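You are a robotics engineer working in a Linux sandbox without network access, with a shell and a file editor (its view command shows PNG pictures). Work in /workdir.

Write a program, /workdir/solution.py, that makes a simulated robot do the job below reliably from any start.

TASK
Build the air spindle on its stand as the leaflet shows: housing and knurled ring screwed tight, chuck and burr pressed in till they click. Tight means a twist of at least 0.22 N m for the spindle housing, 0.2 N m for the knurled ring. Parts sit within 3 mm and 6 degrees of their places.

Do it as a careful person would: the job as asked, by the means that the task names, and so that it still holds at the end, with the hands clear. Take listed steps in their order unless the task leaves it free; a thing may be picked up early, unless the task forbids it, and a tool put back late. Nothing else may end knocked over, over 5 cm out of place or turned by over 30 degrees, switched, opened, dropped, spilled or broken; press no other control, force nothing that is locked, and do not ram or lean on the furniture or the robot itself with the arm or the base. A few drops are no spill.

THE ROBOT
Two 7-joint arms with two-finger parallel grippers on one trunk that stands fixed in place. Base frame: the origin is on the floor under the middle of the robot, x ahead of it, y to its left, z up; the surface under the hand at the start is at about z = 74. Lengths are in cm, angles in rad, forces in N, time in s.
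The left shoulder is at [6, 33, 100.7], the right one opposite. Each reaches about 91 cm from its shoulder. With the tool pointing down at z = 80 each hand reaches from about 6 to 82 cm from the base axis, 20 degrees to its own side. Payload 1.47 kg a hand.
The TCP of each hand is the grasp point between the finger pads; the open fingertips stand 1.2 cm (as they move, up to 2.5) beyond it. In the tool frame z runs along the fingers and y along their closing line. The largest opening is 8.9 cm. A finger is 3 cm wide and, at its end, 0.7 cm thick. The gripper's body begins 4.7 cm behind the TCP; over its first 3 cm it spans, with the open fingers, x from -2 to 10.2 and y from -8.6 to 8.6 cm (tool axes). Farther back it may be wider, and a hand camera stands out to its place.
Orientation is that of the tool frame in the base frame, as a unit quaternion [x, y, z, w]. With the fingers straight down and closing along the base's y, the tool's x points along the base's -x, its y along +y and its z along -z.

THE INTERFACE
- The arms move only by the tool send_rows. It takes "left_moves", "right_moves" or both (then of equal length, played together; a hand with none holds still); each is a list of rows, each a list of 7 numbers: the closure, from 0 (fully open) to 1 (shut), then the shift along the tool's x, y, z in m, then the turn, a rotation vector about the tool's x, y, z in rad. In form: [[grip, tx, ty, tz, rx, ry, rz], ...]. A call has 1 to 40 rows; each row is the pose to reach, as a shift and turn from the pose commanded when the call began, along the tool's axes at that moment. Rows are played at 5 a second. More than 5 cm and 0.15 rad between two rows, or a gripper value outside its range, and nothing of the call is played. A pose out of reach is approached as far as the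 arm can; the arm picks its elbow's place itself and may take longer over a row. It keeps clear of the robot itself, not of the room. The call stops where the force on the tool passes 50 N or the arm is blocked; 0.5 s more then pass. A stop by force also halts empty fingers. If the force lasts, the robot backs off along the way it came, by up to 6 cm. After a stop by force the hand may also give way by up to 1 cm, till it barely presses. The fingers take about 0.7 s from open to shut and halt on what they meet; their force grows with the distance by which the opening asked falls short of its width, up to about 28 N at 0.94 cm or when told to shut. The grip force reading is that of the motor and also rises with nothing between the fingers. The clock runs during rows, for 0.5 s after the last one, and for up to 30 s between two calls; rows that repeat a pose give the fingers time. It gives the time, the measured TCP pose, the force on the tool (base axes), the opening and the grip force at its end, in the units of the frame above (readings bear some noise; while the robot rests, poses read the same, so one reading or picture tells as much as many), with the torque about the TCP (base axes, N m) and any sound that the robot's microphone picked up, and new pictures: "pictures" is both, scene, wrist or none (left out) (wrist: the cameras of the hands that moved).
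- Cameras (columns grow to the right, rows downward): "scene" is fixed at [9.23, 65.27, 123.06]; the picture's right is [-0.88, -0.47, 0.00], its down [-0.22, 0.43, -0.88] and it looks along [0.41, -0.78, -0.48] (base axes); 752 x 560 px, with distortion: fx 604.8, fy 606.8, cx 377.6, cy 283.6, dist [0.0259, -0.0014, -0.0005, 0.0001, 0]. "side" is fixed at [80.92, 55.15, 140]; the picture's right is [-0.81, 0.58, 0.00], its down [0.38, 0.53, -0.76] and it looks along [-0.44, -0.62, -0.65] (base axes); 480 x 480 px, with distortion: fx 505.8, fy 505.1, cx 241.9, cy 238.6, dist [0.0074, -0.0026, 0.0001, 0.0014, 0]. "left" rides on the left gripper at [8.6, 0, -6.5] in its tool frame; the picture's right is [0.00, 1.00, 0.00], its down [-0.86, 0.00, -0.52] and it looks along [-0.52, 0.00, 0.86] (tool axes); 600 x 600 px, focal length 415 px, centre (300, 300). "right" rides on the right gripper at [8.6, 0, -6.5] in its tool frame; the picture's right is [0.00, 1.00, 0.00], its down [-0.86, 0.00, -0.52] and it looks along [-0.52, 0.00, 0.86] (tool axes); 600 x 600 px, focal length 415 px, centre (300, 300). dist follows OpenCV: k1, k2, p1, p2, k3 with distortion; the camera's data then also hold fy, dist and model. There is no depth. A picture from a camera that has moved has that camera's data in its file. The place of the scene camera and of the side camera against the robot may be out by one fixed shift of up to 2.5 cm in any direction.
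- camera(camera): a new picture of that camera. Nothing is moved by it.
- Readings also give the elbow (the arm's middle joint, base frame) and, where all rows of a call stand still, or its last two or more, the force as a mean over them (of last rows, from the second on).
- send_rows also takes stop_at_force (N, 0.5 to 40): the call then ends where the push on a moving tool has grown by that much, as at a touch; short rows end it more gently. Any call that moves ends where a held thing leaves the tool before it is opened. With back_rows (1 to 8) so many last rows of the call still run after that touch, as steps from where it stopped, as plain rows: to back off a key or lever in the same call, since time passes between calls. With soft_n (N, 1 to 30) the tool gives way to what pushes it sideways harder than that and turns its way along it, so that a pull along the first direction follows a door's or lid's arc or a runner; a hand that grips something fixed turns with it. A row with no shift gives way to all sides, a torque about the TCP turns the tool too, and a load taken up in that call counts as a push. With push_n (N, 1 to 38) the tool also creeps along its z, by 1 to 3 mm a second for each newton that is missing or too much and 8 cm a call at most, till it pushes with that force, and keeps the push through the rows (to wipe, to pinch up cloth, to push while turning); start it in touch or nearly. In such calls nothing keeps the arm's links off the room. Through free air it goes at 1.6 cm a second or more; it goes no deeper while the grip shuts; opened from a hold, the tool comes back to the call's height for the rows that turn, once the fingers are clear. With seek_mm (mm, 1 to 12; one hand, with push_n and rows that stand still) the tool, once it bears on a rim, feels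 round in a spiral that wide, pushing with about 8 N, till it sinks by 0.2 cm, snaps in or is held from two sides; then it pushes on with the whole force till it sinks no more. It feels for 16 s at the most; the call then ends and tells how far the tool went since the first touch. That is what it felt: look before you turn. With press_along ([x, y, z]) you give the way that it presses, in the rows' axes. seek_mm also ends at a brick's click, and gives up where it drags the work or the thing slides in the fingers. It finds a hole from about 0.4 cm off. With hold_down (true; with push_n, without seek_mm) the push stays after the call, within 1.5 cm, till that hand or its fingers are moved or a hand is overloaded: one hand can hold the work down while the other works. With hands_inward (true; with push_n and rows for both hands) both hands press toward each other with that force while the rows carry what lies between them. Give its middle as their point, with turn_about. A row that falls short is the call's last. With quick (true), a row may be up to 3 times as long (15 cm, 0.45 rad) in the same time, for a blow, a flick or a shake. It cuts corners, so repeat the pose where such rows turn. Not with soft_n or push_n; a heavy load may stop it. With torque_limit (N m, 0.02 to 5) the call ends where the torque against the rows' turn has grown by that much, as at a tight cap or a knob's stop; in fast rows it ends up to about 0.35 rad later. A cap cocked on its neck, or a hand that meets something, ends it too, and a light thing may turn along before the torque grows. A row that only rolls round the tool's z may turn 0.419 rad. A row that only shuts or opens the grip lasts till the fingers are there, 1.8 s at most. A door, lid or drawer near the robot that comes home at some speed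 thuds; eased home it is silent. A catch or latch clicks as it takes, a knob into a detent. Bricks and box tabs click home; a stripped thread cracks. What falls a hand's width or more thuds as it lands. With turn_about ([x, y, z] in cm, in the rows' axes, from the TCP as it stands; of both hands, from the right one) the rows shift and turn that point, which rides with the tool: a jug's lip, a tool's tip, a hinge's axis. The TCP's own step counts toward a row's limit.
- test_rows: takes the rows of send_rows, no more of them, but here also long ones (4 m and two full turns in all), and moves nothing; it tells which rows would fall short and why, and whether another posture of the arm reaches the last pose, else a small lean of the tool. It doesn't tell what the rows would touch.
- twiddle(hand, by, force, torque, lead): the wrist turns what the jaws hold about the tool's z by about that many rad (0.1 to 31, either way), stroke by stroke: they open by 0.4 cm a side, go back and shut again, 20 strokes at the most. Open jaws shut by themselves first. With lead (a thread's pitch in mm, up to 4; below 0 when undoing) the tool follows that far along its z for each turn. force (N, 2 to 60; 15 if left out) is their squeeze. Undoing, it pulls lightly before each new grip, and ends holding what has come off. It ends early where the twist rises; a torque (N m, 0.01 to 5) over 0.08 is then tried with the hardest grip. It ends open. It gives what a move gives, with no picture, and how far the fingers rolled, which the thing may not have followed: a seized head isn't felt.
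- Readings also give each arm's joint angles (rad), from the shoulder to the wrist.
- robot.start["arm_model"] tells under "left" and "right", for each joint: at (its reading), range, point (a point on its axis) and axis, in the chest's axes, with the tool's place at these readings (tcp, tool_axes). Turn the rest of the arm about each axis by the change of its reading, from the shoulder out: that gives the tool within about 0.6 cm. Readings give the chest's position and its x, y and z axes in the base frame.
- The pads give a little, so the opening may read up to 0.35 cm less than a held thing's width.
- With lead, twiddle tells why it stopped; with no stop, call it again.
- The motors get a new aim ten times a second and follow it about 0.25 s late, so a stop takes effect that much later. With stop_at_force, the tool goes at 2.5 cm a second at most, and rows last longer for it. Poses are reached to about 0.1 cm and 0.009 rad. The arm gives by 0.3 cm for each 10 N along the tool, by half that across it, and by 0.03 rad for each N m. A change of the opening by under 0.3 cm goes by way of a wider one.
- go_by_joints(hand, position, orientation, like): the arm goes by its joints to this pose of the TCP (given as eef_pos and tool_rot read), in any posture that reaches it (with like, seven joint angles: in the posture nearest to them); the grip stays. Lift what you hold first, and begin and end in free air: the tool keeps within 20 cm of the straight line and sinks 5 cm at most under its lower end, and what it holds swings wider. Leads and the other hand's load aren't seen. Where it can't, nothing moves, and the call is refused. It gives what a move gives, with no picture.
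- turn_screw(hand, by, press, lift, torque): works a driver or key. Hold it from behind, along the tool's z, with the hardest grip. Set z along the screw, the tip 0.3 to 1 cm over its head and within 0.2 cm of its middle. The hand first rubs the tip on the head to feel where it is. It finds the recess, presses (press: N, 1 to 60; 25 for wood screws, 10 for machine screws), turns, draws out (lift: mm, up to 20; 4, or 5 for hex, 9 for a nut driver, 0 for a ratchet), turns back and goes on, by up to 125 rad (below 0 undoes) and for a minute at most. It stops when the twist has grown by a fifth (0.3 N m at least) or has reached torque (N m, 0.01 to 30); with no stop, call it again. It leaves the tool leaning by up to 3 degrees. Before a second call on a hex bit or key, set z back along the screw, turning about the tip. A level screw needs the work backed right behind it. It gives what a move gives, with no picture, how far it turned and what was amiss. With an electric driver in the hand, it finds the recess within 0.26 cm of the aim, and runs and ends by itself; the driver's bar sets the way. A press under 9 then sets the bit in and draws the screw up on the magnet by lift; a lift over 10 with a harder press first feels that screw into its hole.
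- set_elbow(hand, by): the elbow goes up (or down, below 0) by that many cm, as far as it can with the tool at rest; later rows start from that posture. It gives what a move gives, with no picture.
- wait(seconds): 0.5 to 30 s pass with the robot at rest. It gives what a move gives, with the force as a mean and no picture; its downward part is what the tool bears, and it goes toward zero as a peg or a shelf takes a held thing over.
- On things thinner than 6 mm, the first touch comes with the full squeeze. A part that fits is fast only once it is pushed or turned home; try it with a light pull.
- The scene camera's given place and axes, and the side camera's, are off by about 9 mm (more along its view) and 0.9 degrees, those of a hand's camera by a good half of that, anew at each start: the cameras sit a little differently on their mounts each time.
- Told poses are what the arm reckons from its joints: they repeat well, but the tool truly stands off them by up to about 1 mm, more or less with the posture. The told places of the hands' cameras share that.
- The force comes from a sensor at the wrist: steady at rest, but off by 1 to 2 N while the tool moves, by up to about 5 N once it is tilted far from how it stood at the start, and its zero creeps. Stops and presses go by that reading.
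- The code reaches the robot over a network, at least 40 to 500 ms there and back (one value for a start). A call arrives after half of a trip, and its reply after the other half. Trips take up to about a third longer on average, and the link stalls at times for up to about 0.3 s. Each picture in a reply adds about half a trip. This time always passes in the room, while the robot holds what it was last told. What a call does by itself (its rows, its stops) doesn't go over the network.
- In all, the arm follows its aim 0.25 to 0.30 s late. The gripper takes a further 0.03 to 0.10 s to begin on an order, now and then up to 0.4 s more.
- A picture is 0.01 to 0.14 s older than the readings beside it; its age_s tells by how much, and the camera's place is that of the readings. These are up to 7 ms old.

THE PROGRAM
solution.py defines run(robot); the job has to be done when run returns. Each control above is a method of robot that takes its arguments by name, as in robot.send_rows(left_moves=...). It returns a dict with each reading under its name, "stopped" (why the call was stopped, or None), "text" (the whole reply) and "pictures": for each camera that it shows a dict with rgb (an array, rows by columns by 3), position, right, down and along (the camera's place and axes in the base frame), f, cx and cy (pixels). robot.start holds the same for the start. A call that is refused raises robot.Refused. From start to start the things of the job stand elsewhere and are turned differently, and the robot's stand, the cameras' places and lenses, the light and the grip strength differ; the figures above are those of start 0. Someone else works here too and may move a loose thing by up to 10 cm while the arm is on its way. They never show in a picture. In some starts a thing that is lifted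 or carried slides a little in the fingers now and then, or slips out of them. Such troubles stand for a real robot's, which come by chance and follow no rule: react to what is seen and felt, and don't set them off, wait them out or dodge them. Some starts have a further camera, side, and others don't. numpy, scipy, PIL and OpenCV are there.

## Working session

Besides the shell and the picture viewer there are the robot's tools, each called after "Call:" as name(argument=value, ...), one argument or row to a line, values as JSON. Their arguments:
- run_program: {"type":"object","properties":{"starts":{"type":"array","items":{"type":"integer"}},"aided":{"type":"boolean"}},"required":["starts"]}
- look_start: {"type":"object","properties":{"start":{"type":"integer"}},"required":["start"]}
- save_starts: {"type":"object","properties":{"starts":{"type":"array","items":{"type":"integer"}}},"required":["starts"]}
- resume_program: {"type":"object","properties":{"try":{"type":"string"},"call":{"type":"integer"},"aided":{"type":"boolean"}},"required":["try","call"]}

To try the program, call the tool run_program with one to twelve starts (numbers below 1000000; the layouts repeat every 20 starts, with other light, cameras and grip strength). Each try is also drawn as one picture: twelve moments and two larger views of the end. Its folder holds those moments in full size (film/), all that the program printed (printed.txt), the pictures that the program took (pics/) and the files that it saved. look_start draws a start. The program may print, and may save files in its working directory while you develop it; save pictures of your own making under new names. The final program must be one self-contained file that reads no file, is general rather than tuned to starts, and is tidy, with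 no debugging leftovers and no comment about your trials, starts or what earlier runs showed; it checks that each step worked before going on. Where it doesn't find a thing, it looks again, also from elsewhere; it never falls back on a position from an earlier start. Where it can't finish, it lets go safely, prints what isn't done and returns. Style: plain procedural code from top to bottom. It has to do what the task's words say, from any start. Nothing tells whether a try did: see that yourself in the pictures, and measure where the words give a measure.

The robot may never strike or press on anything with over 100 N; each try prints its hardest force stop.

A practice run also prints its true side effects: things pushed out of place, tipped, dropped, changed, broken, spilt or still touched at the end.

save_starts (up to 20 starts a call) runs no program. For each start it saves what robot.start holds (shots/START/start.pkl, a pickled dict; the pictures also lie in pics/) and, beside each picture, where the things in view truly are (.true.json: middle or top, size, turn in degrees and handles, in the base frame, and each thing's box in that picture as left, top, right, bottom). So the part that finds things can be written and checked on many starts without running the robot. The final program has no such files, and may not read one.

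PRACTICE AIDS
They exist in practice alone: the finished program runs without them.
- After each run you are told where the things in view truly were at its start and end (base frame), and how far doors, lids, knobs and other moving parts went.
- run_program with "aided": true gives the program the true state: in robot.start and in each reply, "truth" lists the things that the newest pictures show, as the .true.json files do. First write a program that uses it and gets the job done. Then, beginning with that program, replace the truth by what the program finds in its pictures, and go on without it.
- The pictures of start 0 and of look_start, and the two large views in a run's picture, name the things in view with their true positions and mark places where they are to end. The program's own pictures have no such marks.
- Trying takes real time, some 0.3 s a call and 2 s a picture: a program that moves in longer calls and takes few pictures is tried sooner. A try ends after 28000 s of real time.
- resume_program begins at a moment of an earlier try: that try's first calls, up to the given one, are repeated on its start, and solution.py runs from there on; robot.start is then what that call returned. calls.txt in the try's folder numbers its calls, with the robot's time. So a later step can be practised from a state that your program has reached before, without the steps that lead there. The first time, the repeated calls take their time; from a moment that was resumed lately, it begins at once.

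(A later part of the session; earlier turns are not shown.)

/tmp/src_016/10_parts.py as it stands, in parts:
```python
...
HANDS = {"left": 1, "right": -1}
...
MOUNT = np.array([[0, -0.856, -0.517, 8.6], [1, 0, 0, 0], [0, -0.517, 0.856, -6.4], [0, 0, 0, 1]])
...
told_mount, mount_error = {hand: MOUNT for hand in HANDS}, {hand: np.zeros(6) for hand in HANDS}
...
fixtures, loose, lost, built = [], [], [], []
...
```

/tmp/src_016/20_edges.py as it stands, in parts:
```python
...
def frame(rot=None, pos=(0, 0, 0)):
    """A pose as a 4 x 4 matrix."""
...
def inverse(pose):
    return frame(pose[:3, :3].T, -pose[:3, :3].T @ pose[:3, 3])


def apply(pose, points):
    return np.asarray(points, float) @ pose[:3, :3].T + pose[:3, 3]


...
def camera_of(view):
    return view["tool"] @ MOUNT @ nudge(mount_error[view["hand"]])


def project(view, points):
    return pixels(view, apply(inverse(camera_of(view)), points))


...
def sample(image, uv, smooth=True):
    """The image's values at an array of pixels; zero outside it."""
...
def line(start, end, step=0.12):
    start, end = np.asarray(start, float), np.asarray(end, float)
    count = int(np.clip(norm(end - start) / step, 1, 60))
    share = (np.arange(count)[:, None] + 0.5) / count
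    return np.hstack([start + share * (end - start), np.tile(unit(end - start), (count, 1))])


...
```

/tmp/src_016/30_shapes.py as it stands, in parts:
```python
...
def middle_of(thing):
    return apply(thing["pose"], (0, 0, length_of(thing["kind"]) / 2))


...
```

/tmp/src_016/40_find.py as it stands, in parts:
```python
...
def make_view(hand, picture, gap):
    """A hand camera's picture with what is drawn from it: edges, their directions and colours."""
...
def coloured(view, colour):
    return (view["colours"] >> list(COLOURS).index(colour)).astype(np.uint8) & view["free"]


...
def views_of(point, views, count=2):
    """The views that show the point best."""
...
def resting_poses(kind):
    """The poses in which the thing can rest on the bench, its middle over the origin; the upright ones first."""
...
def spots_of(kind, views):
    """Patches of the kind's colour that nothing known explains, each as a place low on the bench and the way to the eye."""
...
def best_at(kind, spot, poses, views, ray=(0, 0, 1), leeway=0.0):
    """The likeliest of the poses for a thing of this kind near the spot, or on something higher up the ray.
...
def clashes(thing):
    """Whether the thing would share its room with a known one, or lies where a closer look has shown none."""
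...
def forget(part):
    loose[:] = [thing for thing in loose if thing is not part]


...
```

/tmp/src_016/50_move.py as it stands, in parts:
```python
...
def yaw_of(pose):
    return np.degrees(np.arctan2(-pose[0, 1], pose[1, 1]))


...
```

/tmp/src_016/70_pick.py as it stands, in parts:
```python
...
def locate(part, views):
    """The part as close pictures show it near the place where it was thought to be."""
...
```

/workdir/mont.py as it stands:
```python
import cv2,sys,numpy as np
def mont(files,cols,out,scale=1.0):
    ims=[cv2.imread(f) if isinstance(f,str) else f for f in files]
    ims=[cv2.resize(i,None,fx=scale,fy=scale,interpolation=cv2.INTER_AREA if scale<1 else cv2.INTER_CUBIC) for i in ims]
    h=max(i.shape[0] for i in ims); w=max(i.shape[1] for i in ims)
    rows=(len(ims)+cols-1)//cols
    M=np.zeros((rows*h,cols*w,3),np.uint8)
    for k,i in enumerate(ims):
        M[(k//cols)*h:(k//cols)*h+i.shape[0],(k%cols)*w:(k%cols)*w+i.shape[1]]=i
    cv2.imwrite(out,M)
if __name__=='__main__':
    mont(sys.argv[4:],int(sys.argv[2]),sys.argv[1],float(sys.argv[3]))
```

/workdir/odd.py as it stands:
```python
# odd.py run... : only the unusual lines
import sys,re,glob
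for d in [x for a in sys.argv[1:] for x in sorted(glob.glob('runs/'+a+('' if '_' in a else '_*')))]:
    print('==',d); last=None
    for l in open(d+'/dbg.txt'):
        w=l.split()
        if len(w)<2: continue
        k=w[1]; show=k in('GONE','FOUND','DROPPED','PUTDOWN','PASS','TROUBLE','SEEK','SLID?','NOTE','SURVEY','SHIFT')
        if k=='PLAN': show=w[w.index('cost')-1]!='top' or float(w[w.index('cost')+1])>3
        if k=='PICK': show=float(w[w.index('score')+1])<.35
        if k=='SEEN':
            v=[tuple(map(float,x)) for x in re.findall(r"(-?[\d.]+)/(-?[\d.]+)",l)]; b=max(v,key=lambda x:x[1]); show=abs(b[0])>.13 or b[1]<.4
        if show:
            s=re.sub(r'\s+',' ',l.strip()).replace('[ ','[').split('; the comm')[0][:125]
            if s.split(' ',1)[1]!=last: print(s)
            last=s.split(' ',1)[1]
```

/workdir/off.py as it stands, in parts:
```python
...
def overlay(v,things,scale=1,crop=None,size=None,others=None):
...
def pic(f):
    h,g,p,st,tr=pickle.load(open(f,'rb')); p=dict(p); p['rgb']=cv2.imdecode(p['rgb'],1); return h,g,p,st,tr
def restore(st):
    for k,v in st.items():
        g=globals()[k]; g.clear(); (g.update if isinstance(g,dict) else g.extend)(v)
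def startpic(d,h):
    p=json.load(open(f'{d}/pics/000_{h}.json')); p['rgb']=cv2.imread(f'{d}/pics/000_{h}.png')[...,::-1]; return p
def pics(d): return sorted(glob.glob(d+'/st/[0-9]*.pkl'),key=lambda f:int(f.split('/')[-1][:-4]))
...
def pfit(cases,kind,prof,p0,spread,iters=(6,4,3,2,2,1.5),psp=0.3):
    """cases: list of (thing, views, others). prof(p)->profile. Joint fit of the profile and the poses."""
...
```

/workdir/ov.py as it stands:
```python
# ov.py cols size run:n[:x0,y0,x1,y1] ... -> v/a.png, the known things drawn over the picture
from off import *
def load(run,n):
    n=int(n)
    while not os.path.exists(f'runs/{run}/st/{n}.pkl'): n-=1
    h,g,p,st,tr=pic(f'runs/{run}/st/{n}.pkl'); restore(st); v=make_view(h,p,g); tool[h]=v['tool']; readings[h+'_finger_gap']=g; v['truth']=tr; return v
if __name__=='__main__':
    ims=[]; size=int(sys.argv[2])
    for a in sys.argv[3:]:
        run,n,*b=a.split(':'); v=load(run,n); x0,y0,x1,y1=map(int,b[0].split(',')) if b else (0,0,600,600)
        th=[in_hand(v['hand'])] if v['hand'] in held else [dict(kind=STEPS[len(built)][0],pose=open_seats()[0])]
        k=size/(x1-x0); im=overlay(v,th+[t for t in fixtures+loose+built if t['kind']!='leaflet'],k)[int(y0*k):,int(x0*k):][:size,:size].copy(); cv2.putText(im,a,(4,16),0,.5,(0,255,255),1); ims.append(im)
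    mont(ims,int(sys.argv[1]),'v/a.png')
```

View /workdir/v/a.png

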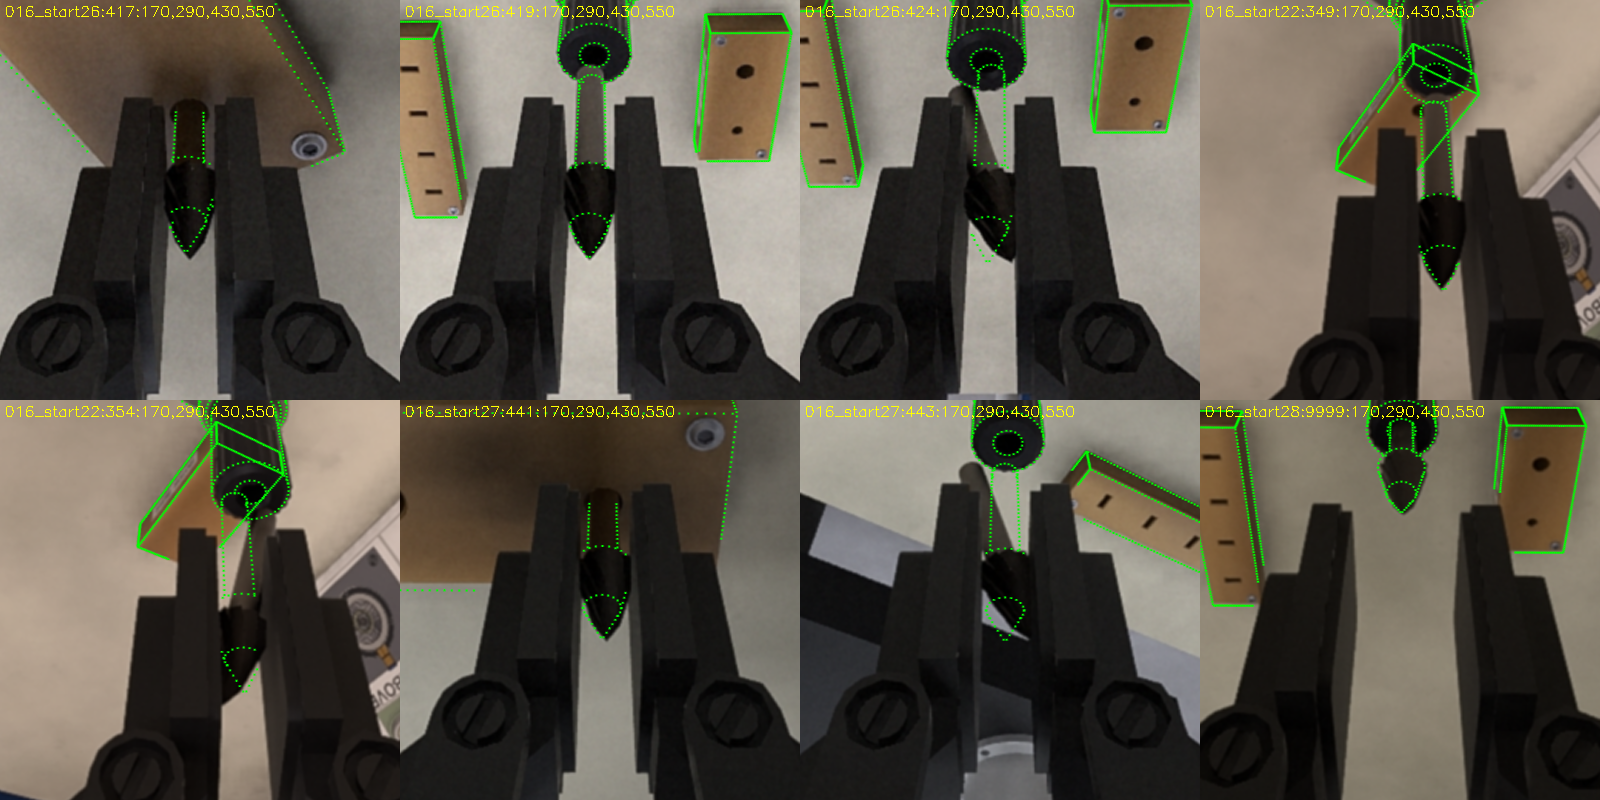

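```bash
cd /workdir; cat off.py; for s in 24 27 37 26; do grep -B6 'PICK burr.*up 0.09' runs/016_start$s/dbg.txt | grep -e pic -e PICK | sed "s/  */ /g; s/^/$s /" | cut -c1-120; done; grep -h -e 'TOUCH burr' -e 'SEEK burr' -e 'SLID? burr' runs/01[2-5]*/dbg.txt | sed 's/  */ /g'
```

```text
import os; os.environ["OMP_NUM_THREADS"]=os.environ["OPENBLAS_NUM_THREADS"]="1"
import glob,pickle,time,sys,json
from mont import mont
for f in sorted(glob.glob('/workdir/src/[0-8]*.py')): exec(compile(open(f).read(),f,'exec'))
def dbg(*a): print(*a)
np.set_printoptions(precision=2,suppress=True,linewidth=180)
N={'float piston':'piston','bronze end plate':'bronze plate','red end plate':'red plate','ball bearing':'bearing','slotted rotor':'rotor','motor liner':'liner','spindle nose':'nose','rubber bellows':'bellows','fibre vane':'vane'}
def overlay(v,things,scale=1,crop=None,size=None,others=None):
    im=np.clip(v['image'][...,::-1],0,255).astype(np.uint8); lo=np.zeros(2)
    if crop is not None:
        uv=project(v,apply(things[0]['pose'],box_corners(*bounds(things[0]['kind'])))); c=(uv.min(0)+uv.max(0))/2; r=int((uv.max(0)-uv.min(0)).max()/2+crop); lo=(c-r).astype(int)
        im=cv2.getRectSubPix(im,(2*r+1,2*r+1),tuple(float(x) for x in lo+r))
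    if size: scale=size/im.shape[0]
    im=cv2.resize(im,None,fx=scale,fy=scale,interpolation=cv2.INTER_CUBIC)
    for i,t in enumerate(things):
        uv=project(v,seen_outline(t,camera_of(v)[:3,3],things if others is None else others,0.12)[:,:3]); uv=uv[sample(v['free'],uv,False)>0]
        for u in ((uv-lo+.5)*scale-.5)[::1 if im.shape[0]>150 else 4]: cv2.circle(im,tuple(int(c*16) for c in u),8 if im.shape[0]>150 else 1,(0,255,0) if i==0 or crop is None else (255,255,0),-1,cv2.LINE_AA,4)
    return im
def pic(f):
    h,g,p,st,tr=pickle.load(open(f,'rb')); p=dict(p); p['rgb']=cv2.imdecode(p['rgb'],1); return h,g,p,st,tr
def restore(st):
    for k,v in st.items():
        g=globals()[k]; g.clear(); (g.update if isinstance(g,dict) else g.extend)(v)
def startpic(d,h):
    p=json.load(open(f'{d}/pics/000_{h}.json')); p['rgb']=cv2.imread(f'{d}/pics/000_{h}.png')[...,::-1]; return p
def pics(d): return sorted(glob.glob(d+'/st/[0-9]*.pkl'),key=lambda f:int(f.split('/')[-1][:-4]))
def uncache():
    for f in (section_of,rims_of,skin_of,resting_poses): f.cache_clear()
def pfit(cases,kind,prof,p0,spread,iters=(6,4,3,2,2,1.5),psp=0.3):
    """cases: list of (thing, views, others). prof(p)->profile. Joint fit of the profile and the poses."""
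    p=np.array(p0,float); n=len(p); things=[dict(c[0]) for c in cases]
    for reach in iters:
        SHAPES[kind]['profile']=prof(p); uncache(); P0=np.array(prof(p),float); dP=[(np.array(prof(p+1e-4*e),float)-P0)/1e-4 for e in np.eye(n)]
        J=[];O=[];S=[]
        for ci,(t,(_,views,others)) in enumerate(zip(things,cases)):
            for v in views:
                pts=seen_outline(t,camera_of(v)[:3,3],others,0.08); uv=project(v,pts[:,:3]); ok=sample(v['free'],uv,False)>0; pts=pts[ok]; uv=uv[ok]
                if len(pts)<5: continue
                nr=unit(project(v,pts[:,:3]+.01*pts[:,3:])-uv)[:,::-1]*(1,-1)
                loc=apply(inverse(t['pose']),pts[:,:3]); rz=np.stack([np.hypot(loc[:,0],loc[:,1]),loc[:,2]],1)
                a=P0[:-1];d=P0[1:]-a; s=np.clip(((rz[:,None]-a)*d).sum(2)/np.maximum((d*d).sum(1),1e-9),0,1); k=norm(a+s[...,None]*d-rz[:,None],axis=2).argmin(1); s=s[np.arange(len(k)),k][:,None]
                j=np.zeros((len(pts),n+6*len(cases))); rad=unit(loc*(1,1,0))
                for i in range(n):
                    q=dP[i][k]*(1-s)+dP[i][k+1]*s; j[:,i]=((project(v,apply(t['pose'],loc+1e-4*(rad*q[:,:1]+q[:,1:]*(0,0,1))))-uv)*nr).sum(1)/1e-4
                m=middle_of(t)
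                for i,e in enumerate(np.eye(6)): j[:,n+6*ci+i]=((project(v,apply(nudge(1e-4*e),pts[:,:3]-m)+m)-uv)*nr).sum(1)/1e-4
                o,st=edges_across(v,uv,nr,reach); J.append(j);O.append(o);S.append(st/v['edge_floor'])
        J,O,S=map(np.concatenate,(J,O,S)); tr=np.where(S>1,S/(S+3),0); ch=np.zeros(J.shape[1]); r=np.arange(len(J)); sp=np.r_[[psp]*n,np.tile(np.maximum(spread,1e-5),len(cases))]
        for w in np.geomspace(reach*.8,max(.25*reach,.6),5):
            W=tr/(1+((O-(J@ch)[:,None])/w)**2)**2; c=W.argmax(1); ww=W[r,c]/(2*w)**2; H=J.T@(ww[:,None]*J)+np.diag(sp**-2); ch=np.linalg.solve(H,J.T@(ww*O[r,c]))
        p+=ch[:n]
        for ci,t in enumerate(things):
            pv=frame(pos=middle_of(t)); t['pose']=pv@nudge(ch[n+6*ci:n+6*ci+6])@inverse(pv)@t['pose']
    SHAPES[kind]['profile']=prof(p); uncache()
    print(kind,p.round(3).tolist(),'sd',np.sqrt(np.diag(np.linalg.inv(H)))[:n].round(3).tolist())
    return things
def st(f):
    restore(pickle.load(open(f,'rb')))
    for h,s in HANDS.items(): tool[h]=frame(pointing(90*s),(32,52*s,98)); readings[h+'_joint angles']=[0]*7; readings[h+'_finger_gap']=5
24  905.9 #361 pic
24  907.8 #363 pic
24  907.8 PICK burr right seen [ 43.3 -19.2 74.29] [ 0.06 0.09 -0. ] up 0.09 score 0.45 share 0.74
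24 1044.3 #401 pic
24 1046.2 #403 pic
24 1046.2 PICK burr right seen [ 45.26 -10.17 75.49] [0.22 0.13 0. ] up 0.09 score 0.37 share 0.66
24 1073.8 #411 pic
24 1075.5 #413 pic
24 1075.5 PICK burr right seen [ 44.46 -11.31 75.5 ] [-0.8 -1.14 0.01] up 0.09 score 0.36 share 0.52
24 1097.9 #416 pic
24 1099.4 #418 pic
24 1099.4 PICK burr right seen [ 44.24 -11.45 75.5 ] [-0.22 -0.13 0. ] up 0.09 score 0.27 share 0.51
24 1155.6 #433 pic
24 1157.2 #435 pic
24 1157.2 PICK burr right seen [43.19 -9.6 75.49] [ 0.05 -0.23 0. ] up 0.09 score 0.23 share 0.53
24 1225.2 #450 pic
24 1226.8 #452 pic
24 1226.8 PICK burr right seen [43.42 -9.39 75.49] [ 0.23 -0.13 0. ] up 0.09 score 0.38 share 0.69
24 1255.8 #460 pic
24 1257.5 #462 pic
24 1257.5 PICK burr right seen [43.16 -9.09 75.49] [-0.26 0.3 0. ] up 0.09 score 0.23 share 0.46
24 1292.6 #471 pic
24 1294.3 #473 pic
24 1294.3 PICK burr left seen [42.67 -9.66 75.49] [-0.49 -0.57 0. ] up 0.09 score 0.24 share 0.39
24 1314.3 #476 pic
24 1316.2 #478 pic
24 1316.2 PICK burr left seen [42.62 -9.64 75.49] [-0.05 0.01 -0. ] up 0.09 score 0.21 share 0.46
24 1551.7 #533 pic
24 1553.4 #535 pic
24 1553.4 PICK burr right seen [41.54 -8.92 75.49] [-0.11 -0.24 0. ] up 0.09 score 0.13 share 0.44
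27 1094.1 #460 pic
27 1096.1 #462 pic
27 1096.1 PICK burr right seen [ 44.15 -17.1 74.29] [ 0.19 -0.04 0. ] up 0.09 score 0.68 share 0.72
37 1357.2 #540 pic
37 1358.9 #542 pic
37 1358.9 PICK burr right seen [ 43.22 -15.18 74.29] [-0.09 -0.02 -0. ] up 0.09 score 0.83 share 0.84
26 1118.1 #439 pic
26 1120.3 #441 pic
26 1120.3 PICK burr right seen [44.85 -7.75 74.29] [ 0.07 -0.03 -0. ] up 0.09 score 0.68 share 0.73
26 1139.9 #451 pic
26 1142.1 #453 pic
26 1142.1 PICK burr right seen [ 45.41 -15.21 74.29] [ 0.22 0.1 -0. ] up 0.09 score 0.64 share 0.73
 889.0 TOUCH burr 1.76 [-0.05 0.04]
 891.9 SEEK burr 0.04 [ 0.06 -0.03]
1478.5 TOUCH burr 1.84 [0.04 0.03]
1483.1 SEEK burr 0.01 [-0.08 0.08]
```

```bash
cd /workdir; cat > t31.py <<'E'
from ov import *
ims=[]; cases=[]
for run,n in (('016_start24',363),('016_start27',462),('016_start37',542),('016_start26',441),('016_start26',453),('016_start24',403),('016_start24',452),('016_start24',478)):
    v=load(run,n); b=[t for t in loose if t['kind']=='burr'][0]; forget(b)
    t=locate(b,[v]); print(run,n,t['pose'][:3,3],t['score'])
    ims.append(overlay(v,[t],crop=25,size=400)); cases.append((t,[v],[]))
mont(ims,4,'v/a.png')
E
rm -f v/a.png; python3 t31.py
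```

```text
016_start24 363 [ 43.3  -19.2   74.29] 0.3405956112852665
016_start27 462 [ 44.16 -17.09  74.29] 0.6750927325182031
016_start37 542 [ 43.23 -15.18  74.29] 0.826120891509843
016_start26 441 [44.87 -7.75 74.29] 0.7391845627139745
016_start26 453 [ 45.34 -14.89  74.29] 0.49662277662277654
016_start24 403 [ 45.41 -10.22  75.49] 0.2821301452681415
016_start24 452 [43.43 -9.4  75.49] 0.38068290213364236
016_start24 478 [42.67 -9.65 75.49] 0.3853665865384615
```

View /workdir/v/a.png

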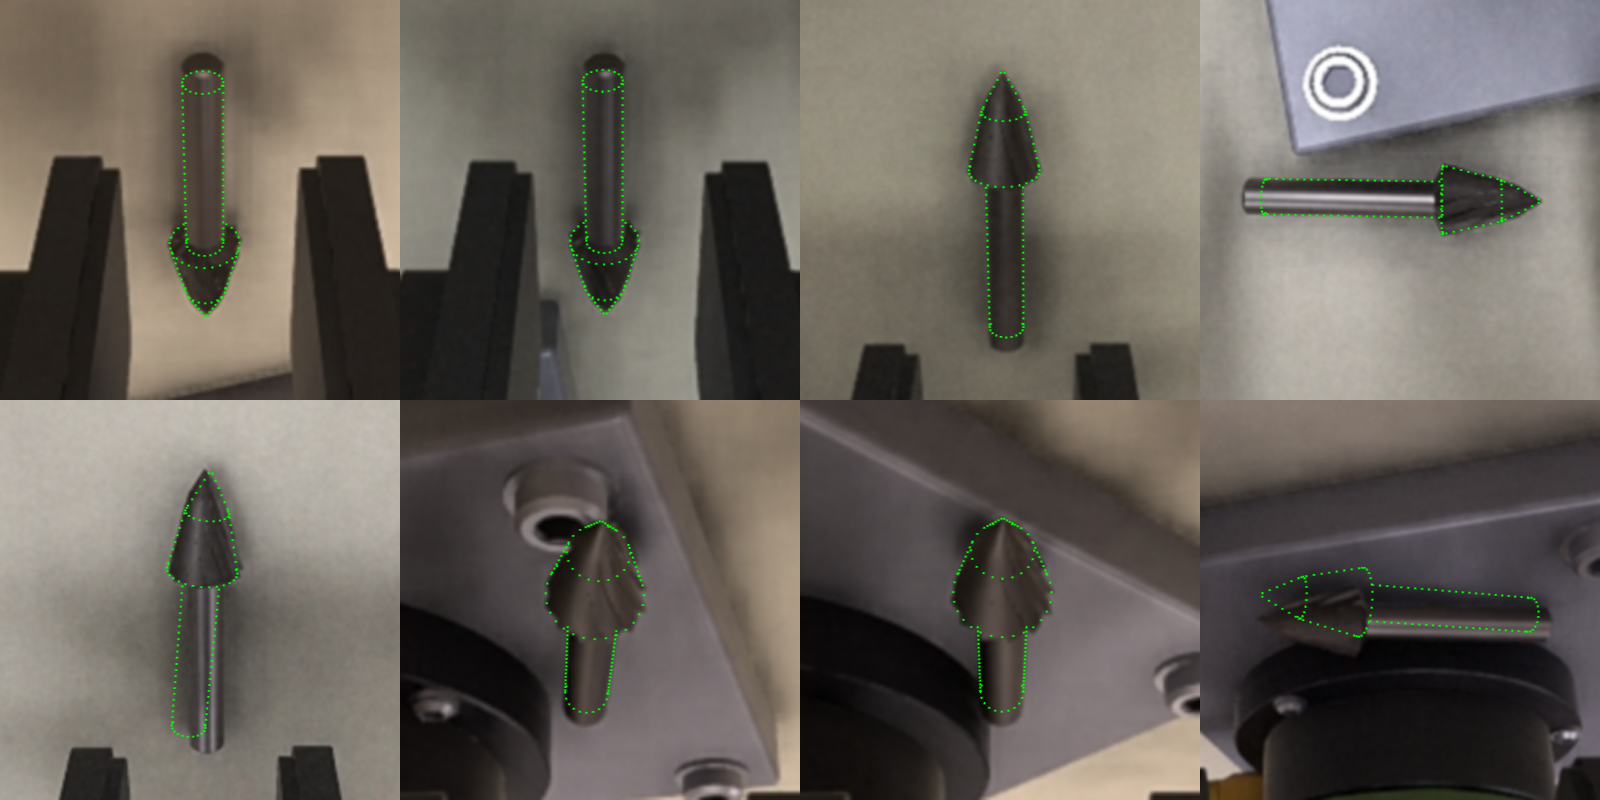

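```bash
cd /workdir; cat > t31.py <<'E'
from ov import *
ims=[]; cases=[]; sts=[]
for run,n in (('016_start24',363),('016_start27',462),('016_start37',542),('016_start26',441)):
    v=load(run,n); b=[t for t in loose if t['kind']=='burr'][0]; forget(b)
    t=locate(b,[v]); t['pose']=t['pose']@frame(pos=(0,0,-0.33))
    v['tool']=camera_of(v)@inverse(MOUNT); v['hand']='x'; cases.append((t,[v],[]))
mount_error['x']=np.zeros(6)
prof=lambda p:[(0,0),(p[0]-0.06,0),(p[0],0.08),(p[0],p[1]),(p[2],p[1]),(p[3],p[4]),(0,p[5])]
th=pfit(cases,'burr',prof,[0.29,3.37,0.55,0.33,4.35,5.02],(0.3,0.3,0.0,0.0,0.0,0.1))
mont([overlay(c[1][0],[t],crop=25,size=400) for t,c in zip(th,cases)],4,'v/a.png')
E
rm -f v/a.png; python3 t31.py
```

```text
burr [0.289, 3.385, 0.564, 0.29, 4.505, 5.045] sd [0.004, 0.016, 0.007, 0.012, 0.031, 0.034]
```

View /workdir/v/a.png

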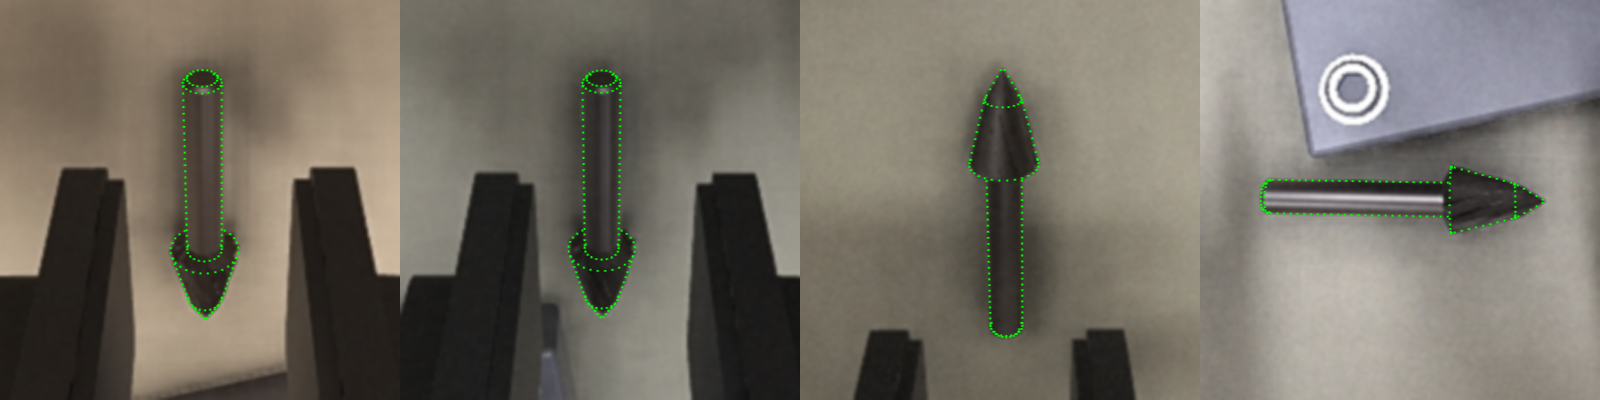

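```bash
cd /workdir; cat ed.py; python3 odd.py 016_start32 016_start30 | cut -c1-120
```

```text
def sub(f,a,b):
    f=F(f); s=open(f).read(); assert s.count(a)==1,(f,s.count(a),a); open(f,'w').write(s.replace(a,b))
def F(f):
    import glob; return glob.glob(f'/workdir/src/{f}*.py')[0] if f[:1].isdigit() else f
def fn(f,new,after=None):
    """replace (or add after another) each top-level function in new"""
    import re
    f=F(f); s=open(f).read()
    for blk in re.split(r'\n\n\n+',new.strip('\n')):
        name=re.search(r'^def (\w+)',blk,re.M).group(1)
        pat=lambda n:re.search(r'^(@.*\n)?def %s\(.*?(?=\n\n\n|\n*\Z)'.replace('(@.*\\n)?','(@[^\\n]*\\n)?')%n,s,re.M|re.S)
        m=pat(name)
        if m: s=s[:m.start()]+blk+s[m.end():]
        elif after: m=pat(after); s=s[:m.end()]+'\n\n\n'+blk+s[m.end():]
        else: s=s.rstrip('\n')+'\n\n\n'+blk+'\n\n\n'
        after=name
    open(f,'w').write(s)
def rm(f,*names):
    import re
    f=F(f); s=open(f).read()
    for n in names:
        s,k=re.subn(r'^(@[^\n]*\n)?def %s\(.*?(\n\n\n|\Z)'%n,'',s,flags=re.M|re.S); assert k==1,n
    open(f,'w').write(s)
== runs/016_start32
28.4 SURVEY 7 19 [] ['housing']
107.0 TROUBLE the housing is nowhere to be seen
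181.1 SEEK piston -0.06 [0.06 0.1 ]
223.8 SEEK piston -0.03 [0.08 0.04]
237.4 NOTE test drop row 12
242.3 TROUBLE test drop
243.6 DROPPED bronze plate [45.57 -6.03 84.68]
256.4 SEEN bronze plate ['0.00/0.16', '0.49/0.14']
259.3 FOUND bronze plate [65.08 -8.95 75.67] up 0.66 score 0.72 views 3
259.3 PLAN bronze plate right pinch cost 8.4 [65.08 -8.95 75.67] roll 240 stretch 51.1 gap 6.3
268.5 TROUBLE the hand met something on its way down to the bronze plate
276.1 FOUND bronze plate [65.1 -8.95 75.67] up 0.66 score 0.72 views 2
276.1 PLAN bronze plate left pinch cost 8.6 [65.1 -8.95 75.67] roll 123 stretch 60.0 gap 6.3
293.7 PUTDOWN bronze plate [57.42 -12. 75.67] up 0.66
342.9 SEEK bronze plate 0.11 [-0.01 -0.03]
440.9 NOTE test drop row 9
445.4 TROUBLE test drop
446.6 DROPPED vane [42.06 -18.71 82.77]
457.0 FOUND vane [40.88 -28.09 74.15] up 0.00 score 0.96 views 2
512.7 SEEN vane ['-0.00/0.16', '0.99/0.28']
512.7 TROUBLE the vane is not seen in its place
521.0 SEEN vane ['0.00/0.06', '0.52/0.06']
521.0 SEEN vane ['0.00/0.14', '0.49/0.06']
861.9 FOUND vane in seat True 0.4097650338510553
917.8 SEEN vane ['-0.00/0.16', '0.49/0.33']
917.8 PLAN vane right foot cost 2.5 [40.88 -28.09 74.15] roll 255 stretch 27.3 gap 2.4
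940.9 PASS vane [-0.03 -0.1 0. ] [-0.28 -0.01 0. ] 0.77
967.9 SEEN vane ['0.00/0.36', '0.48/0.14']
976.3 NOTE test drop row 3
979.6 TROUBLE test drop
980.9 DROPPED red plate [45.21 3.81 84.96]
993.2 SEEN red plate ['0.00/0.18', '0.71/0.17']
993.2 FOUND red plate [38.18 9.17 74.54] up -1.00 score 0.69 views 2
993.2 PLAN red plate left foot cost 3.7 [38.18 9.17 74.54] roll 37 stretch 32.4 gap 6.4
1023.3 PASS red plate [-0.1 0.01 -0.04] [0.05 -0.3 -0. ] 0.62
1092.0 SEEK bearing 0.00 [0.05 -0.04]
1102.5 SEEN housing ['0.00/0.11', '0.46/0.12']
1161.3 TROUBLE the housing is nowhere to be seen
1169.9 SEEN housing ['0.00/0.11', '0.47/0.11']
1228.6 TROUBLE the housing is nowhere to be seen
1237.0 SEEN housing ['0.00/0.11', '0.46/0.12']
1295.2 TROUBLE the housing is nowhere to be seen
1303.5 SEEN housing ['0.00/0.12', '0.46/0.11']
1362.0 TROUBLE the housing is nowhere to be seen
1370.6 SEEN housing ['0.00/0.11', '0.50/0.11']
1429.1 TROUBLE the housing is nowhere to be seen
1437.4 SEEN housing ['0.00/0.11', '0.51/0.11']
1495.8 TROUBLE the housing is nowhere to be seen
1504.2 SEEN housing ['0.00/0.11', '0.46/0.11']
1556.0 TROUBLE the housing is nowhere to be seen
1564.3 SEEN housing ['0.00/0.11', '0.52/0.11']
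1621.9 TROUBLE the housing is nowhere to be seen
1630.2 SEEN housing ['0.00/0.11', '0.46/0.12']
1691.4 TROUBLE the housing is nowhere to be seen
1699.7 SEEN housing ['0.00/0.11', '0.44/0.12']
1757.3 TROUBLE the housing is nowhere to be seen
== runs/016_start30
25.9 SURVEY 7 20 [] []
71.8 SEEK piston -0.09 [-0.07 0.06]
83.3 NOTE test drop row 8
87.0 TROUBLE test drop
88.1 DROPPED piston [44.84 8.11 84.23]
95.7 SEEN piston ['-0.00/0.09', '0.48/0.08']
95.7 SEEN piston ['-0.00/0.10', '0.47/0.11']
95.7 SEEN piston ['-0.00/0.10', '0.47/0.09']
95.7 FOUND piston [46.23 15.34 74.45] up -0.00 score 0.89 views 2
128.4 SEEK piston -0.06 [-0.05 0.01]
150.3 SEEK piston -0.07 [-0.06 0.08]
152.9 PLAN piston left foot cost 2.7 [46.23 15.34 74.45] roll 171 stretch 38.0 gap 2.3
175.2 PASS piston [0.12 -0.13 0.01] [-0.05 -0.13 0. ] 0.76
200.2 SEEK piston 0.46 [-0.03 0.58]
217.4 SEEK piston 0.28 [-0.02 0.58]
234.3 SEEK piston -0.19 [-0.07 0.46]
270.8 TROUBLE the fingers did not close on the bearing
282.8 GONE bearing [29.24 -2.06 74.41]
291.9 FOUND bearing [35.36 -1.48 74.4 ] up 1.00 score 0.88 views 2
366.1 NOTE test drop row 24
373.2 TROUBLE test drop
374.4 DROPPED vane [43. 4.19 93.85]
389.2 SEEN vane ['0.00/0.07', '0.49/0.08']
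389.2 SEEN vane ['0.00/0.05', '0.52/0.05']
389.2 SEEN vane ['0.00/0.04', '0.55/0.08']
389.2 SEEN vane ['0.00/0.08', '0.49/0.09']
389.2 FOUND vane [51.53 -13.04 74.49] up 0.00 score 0.78 views 2
456.9 SLID? vane [0. 0. 0.] -0.0 deg 0.93>0.93
466.3 TROUBLE no hand can get at the vane
558.8 TROUBLE the vane is nowhere to be seen
```

```bash
cd /workdir; cat > t32.py <<'E'
from ov import *
d='016_start32'; fs=pics('runs/'+d)[:6]; ims=[]
S=pickle.load(open(sorted(glob.glob(f'runs/{d}/st/state_*'),key=os.path.getmtime)[1],'rb'))
for f in fs:
    h,g,p,st_,tr=pic(f); restore(S); v=make_view(h,p,g)
    im=np.uint8(v['image'][...,::-1]); m=coloured(v,'green')>0; im2=im.copy(); im2[m]=(0,255,0); ims.append(cv2.resize(im2,(400,400))); print(h,v['bench'],m.sum())
mont(ims,3,'v/a.png')
E
rm -f v/a.png; python3 t32.py
```

```text
left [0.   0.04 5.26] 2672
left [0.   0.04 5.18] 3313
left [0.   0.04 5.2 ] 2009
right [0.02 0.04 5.28] 0
right [0.02 0.04 5.35] 484
right [0.02 0.04 5.18] 876
```

View /workdir/v/a.png

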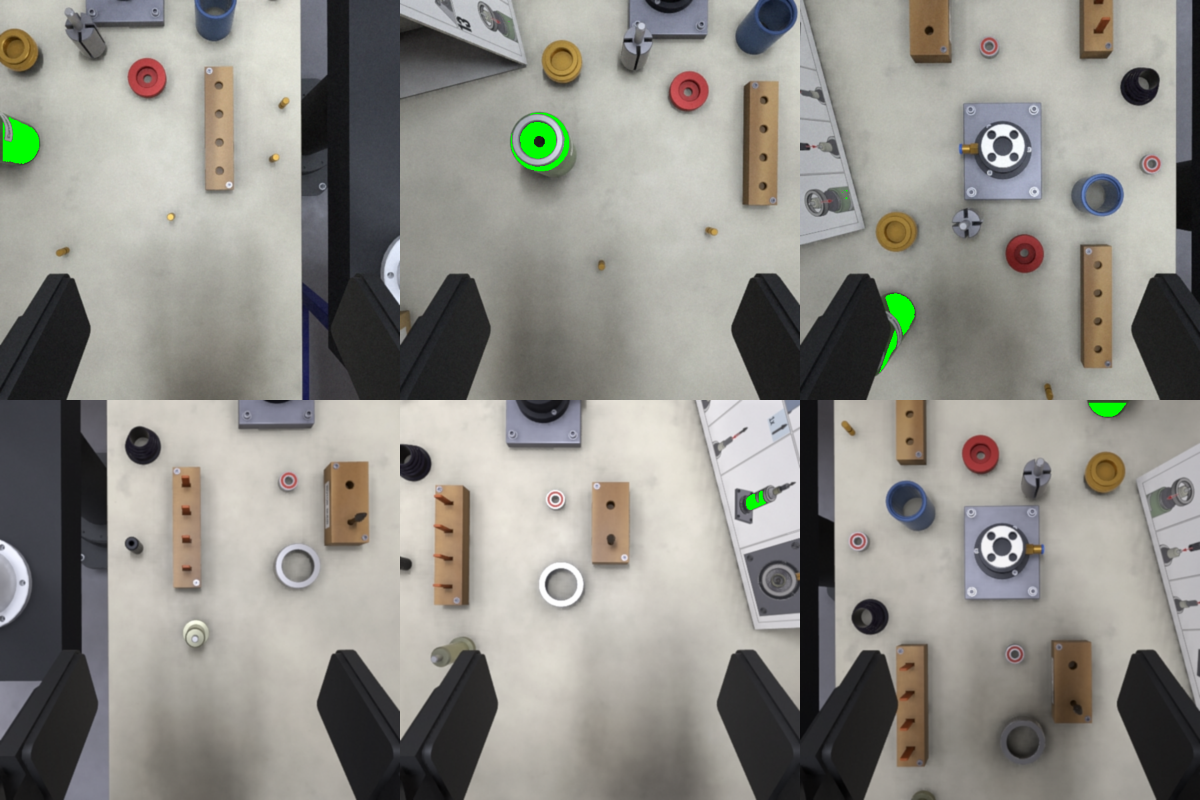

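```bash
cd /workdir; cat > t32.py <<'E'
from ov import *
d='016_start32'; fs=pics('runs/'+d)[:6]; ims=[]
S=pickle.load(open(sorted(glob.glob(f'runs/{d}/st/state_*'),key=lambda f:int(f.split('_')[-1][:-4]))[1],'rb')); restore(S)
V=[]
for f in fs:
    h,g,p,st_,tr=pic(f); V.append(make_view(h,p,g))
for t in fixtures+loose: print(t['kind'],middle_of(t),'%.2f'%t.get('score',0),end='; ')
print()
for spot,ray in spots_of('housing',V):
    near=views_of(spot,V); print(spot,ray,[[v is w for w in V].index(True) for v in near])
    if near:
        t=best_at('housing',spot,resting_poses('housing')[:1],near,ray); print('  ',t['pose'][:3,3],t['score'],t['share'],clashes(t))
        ims+= [overlay(v,[t],crop=30,size=400) for v in near]
mont(ims,4,'v/a.png')
E
rm -f v/a.png; python3 t32.py
```

```text
stand [45.57 -5.97 74.6 ] 0.00; base [45.57 -5.97 76.47] 0.00; fitting [49.87 -5.96 76.7 ] 0.00; long rack [ 33.48 -26.05  75.09] 0.94; long rack [33.47 14.07 74.7 ] 0.80; short rack [ 54.49 -23.05  75.13] 0.90; leaflet [72.63  1.7  87.19] 0.75; liner [33.94 -0.28 76.28] 0.81; red plate [42.69  7.28 74.54] 0.82; bronze plate [58.82  4.16 75.34] 0.72; bellows [ 27.44 -14.48  75.18] 0.62; bearing [ 47.09 -19.67  74.4 ] 0.80; bearing [26.17 -4.27 74.4 ] 0.79; ring [ 48.02 -31.07  74.67] 0.86; rotor [49.8   2.94 77.66] 0.65; nose [ 34.52 -39.93  77.28] 0.54; chuck [ 26.56 -28.31  75.51] 0.91; piston [25.07 10.75 74.94] 0.88; piston [53.79 29.73 74.94] 0.77; piston [26.4  17.85 74.94] 0.71; piston [39.78 25.22 74.94] 0.66; vane [ 33.44 -20.65  76.66] 0.84; vane [ 33.43 -24.24  76.66] 0.76; vane [ 33.45 -27.85  76.66] 0.72; vane [ 33.43 -31.46  76.66] 0.71; burr [ 54.48 -25.65  77.45] 0.73; Traceback (most recent call last):
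  File "/workdir/t32.py", line 14, in <module>
    mont(ims,4,'v/a.png')
    ~~~~^^^^^^^^^^^^^^^^^
  File "/workdir/mont.py", line 5, in mont
    h=max(i.shape[0] for i in ims); w=max(i.shape[1] for i in ims)
ValueError: max() iterable argument is empty
```

View /workdir/v/a.png

```text
The path /workdir/v/a.png does not exist. Please provide a valid path.
```

```bash
cd /workdir; cat > t33.py <<'E'
from ov import *
def survey_views(d):
    S=pickle.load(open(sorted(glob.glob(f'{d}/st/state_*'),key=lambda f:int(f.split('_')[-1][:-4]))[1],'rb')); restore(S)
    V=[]
    for f in pics(d)[:6]:
        h,g,p,st_,tr=pic(f); V.append(make_view(h,p,g))
    return V
def top(V,things):
    X,Y=np.meshgrid(np.arange(100,15,-0.25),np.arange(55,-55,-0.25),indexing='ij'); P=np.stack([X,Y,0*X+74],-1); acc=np.zeros(X.shape+(3,)); W=np.zeros(X.shape)+1e-9
    for v in V:
        uv=project(v,P); w=sample(v['free'],uv,False)/norm(P-camera_of(v)[:3,3],axis=2)**12*1e19; acc+=sample(v['image'],uv)*w[...,None]; W+=w
    im=np.uint8(acc/W[...,None])[...,::-1].copy()
    for t,c in zip(things,((0,255,0),(0,0,255))):
        a,b=apply(t['pose'],[(0,-21,0),(0,21,0)]); cv2.line(im,*[(int((55-p[1])*4),int((100-p[0])*4)) for p in (a,b)],c,1)
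    return im
if __name__=='__main__':
  ims=[]
  for d in sys.argv[1:]:
    V=survey_views(d); L=fixtures[-1]; print(d,(L['pose'][:3,3]-fixtures[0]['pose'][:3,3]).round(1),'%.0f %.2f'%(yaw_of(L['pose']),L['score']))
    im=top(V,[L]); cv2.putText(im,d[5:],(4,16),0,.5,(0,255,255),1); ims.append(im)
  mont(ims,4,'v/a.png')
E
rm -f v/a.png; python3 t33.py runs/016_start*; python3 -c "
import json,glob
for f in sorted(glob.glob('shots/*/pics/*right.true.json'))[:2]: print([t['name'] for t in json.load(open(f))] if isinstance(json.load(open(f)),list) else json.load(open(f)).keys())"
```

```text
runs/016_start20 [20.  -7.4  0.2] -8 1.02
runs/016_start22 [21.  -3.4  0.2] 2 1.43
runs/016_start24 [23.4  6.4  0.2] -7 0.96
runs/016_start26 [24.8 -4.4  0.2] 12 0.82
runs/016_start27 [23.  -5.6  0.2] 4 1.08
runs/016_start28 [22.  -8.   0.2] -12 0.77
runs/016_start30 [23.   5.   0.2] -0 0.98
runs/016_start32 [20.4  4.2  0.2] 28 0.75
runs/016_start36 [20.6 -9.8  0.2] 0 1.13
runs/016_start37 [23.4  6.4  0.2] 9 1.45
runs/016_start39 [23.4 -0.2  0.2] 12 0.88
runs/016_start75 [24.4 -1.2  0.2] -6 1.64
dict_keys(['time_s', 'things'])
dict_keys(['time_s', 'things'])
```

View /workdir/v/a.png

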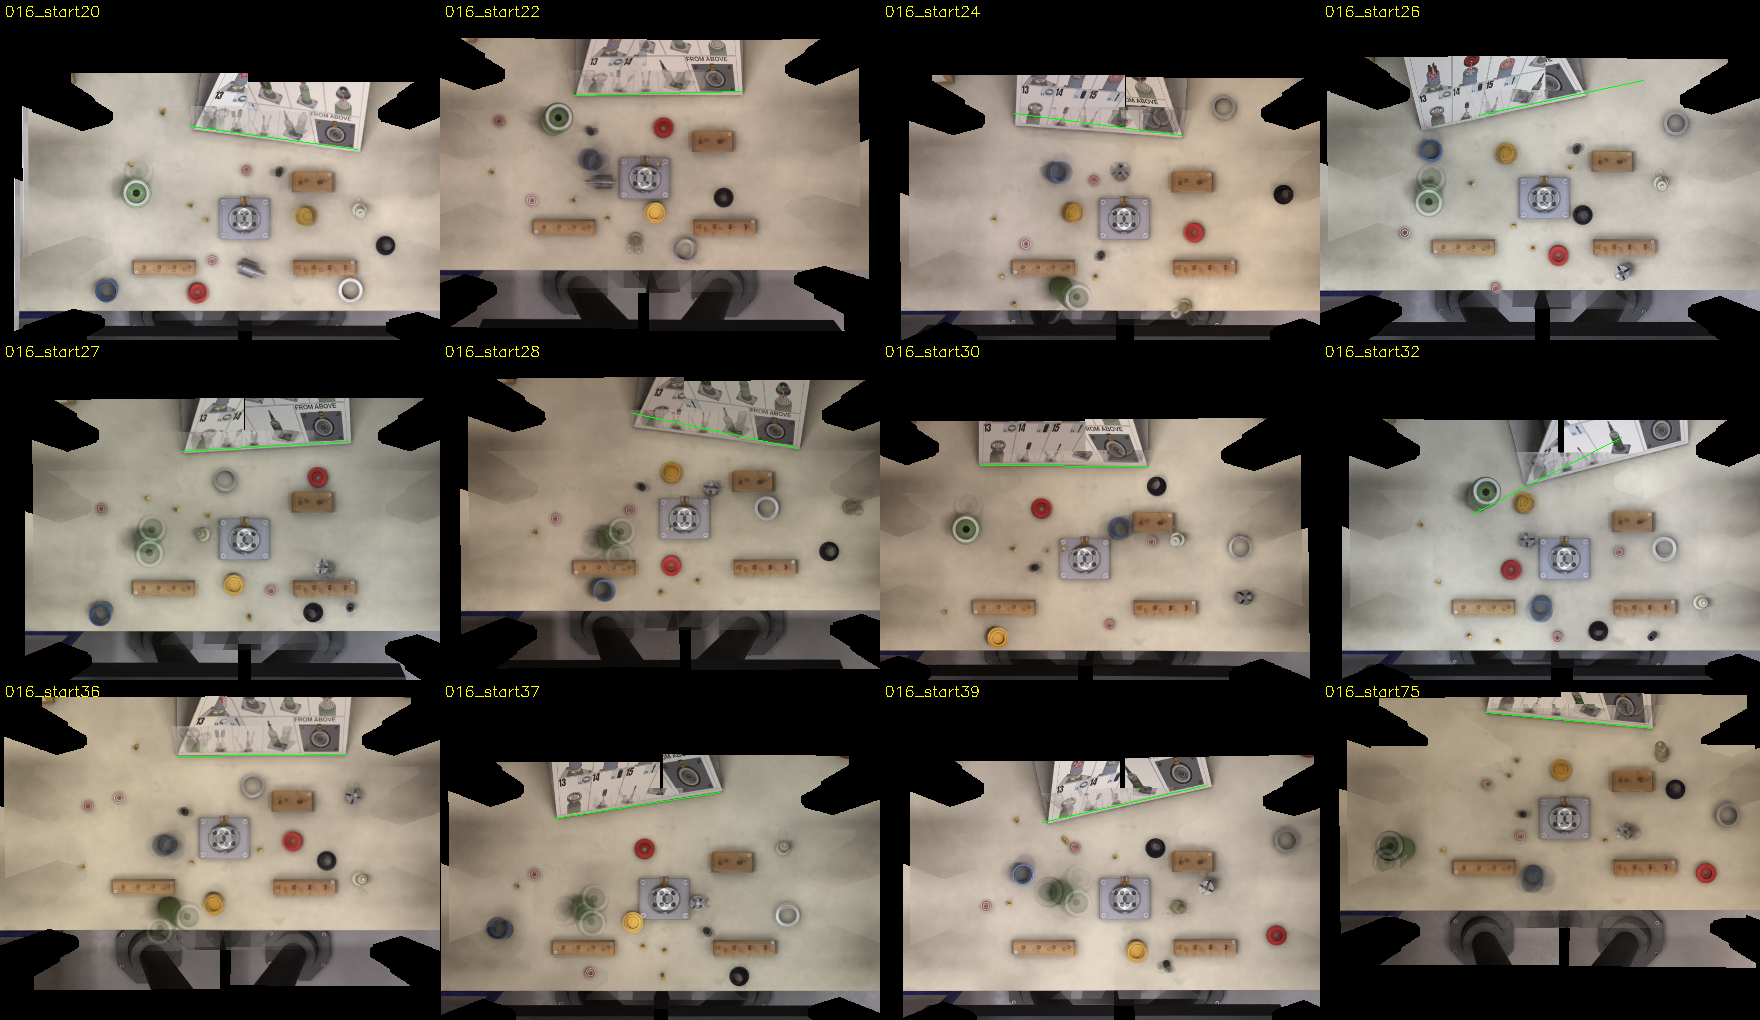

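```bash
cd /workdir; cat > t34.py <<'E'
from t33 import *
ims=[]
for d in ('runs/016_start26','runs/016_start27'):
    V=survey_views(d); F=[make_view(h,startpic(d,h),8.88) for h in HANDS]
    for v in (V[1],V[2],V[4],F[0]):
        im=overlay(v,[fixtures[-1]]); ims.append(cv2.resize(im,(450,450),interpolation=cv2.INTER_AREA))
mont(ims,4,'v/a.png')
E
rm -f v/a.png; python3 t34.py
```

```text
(no output)
```

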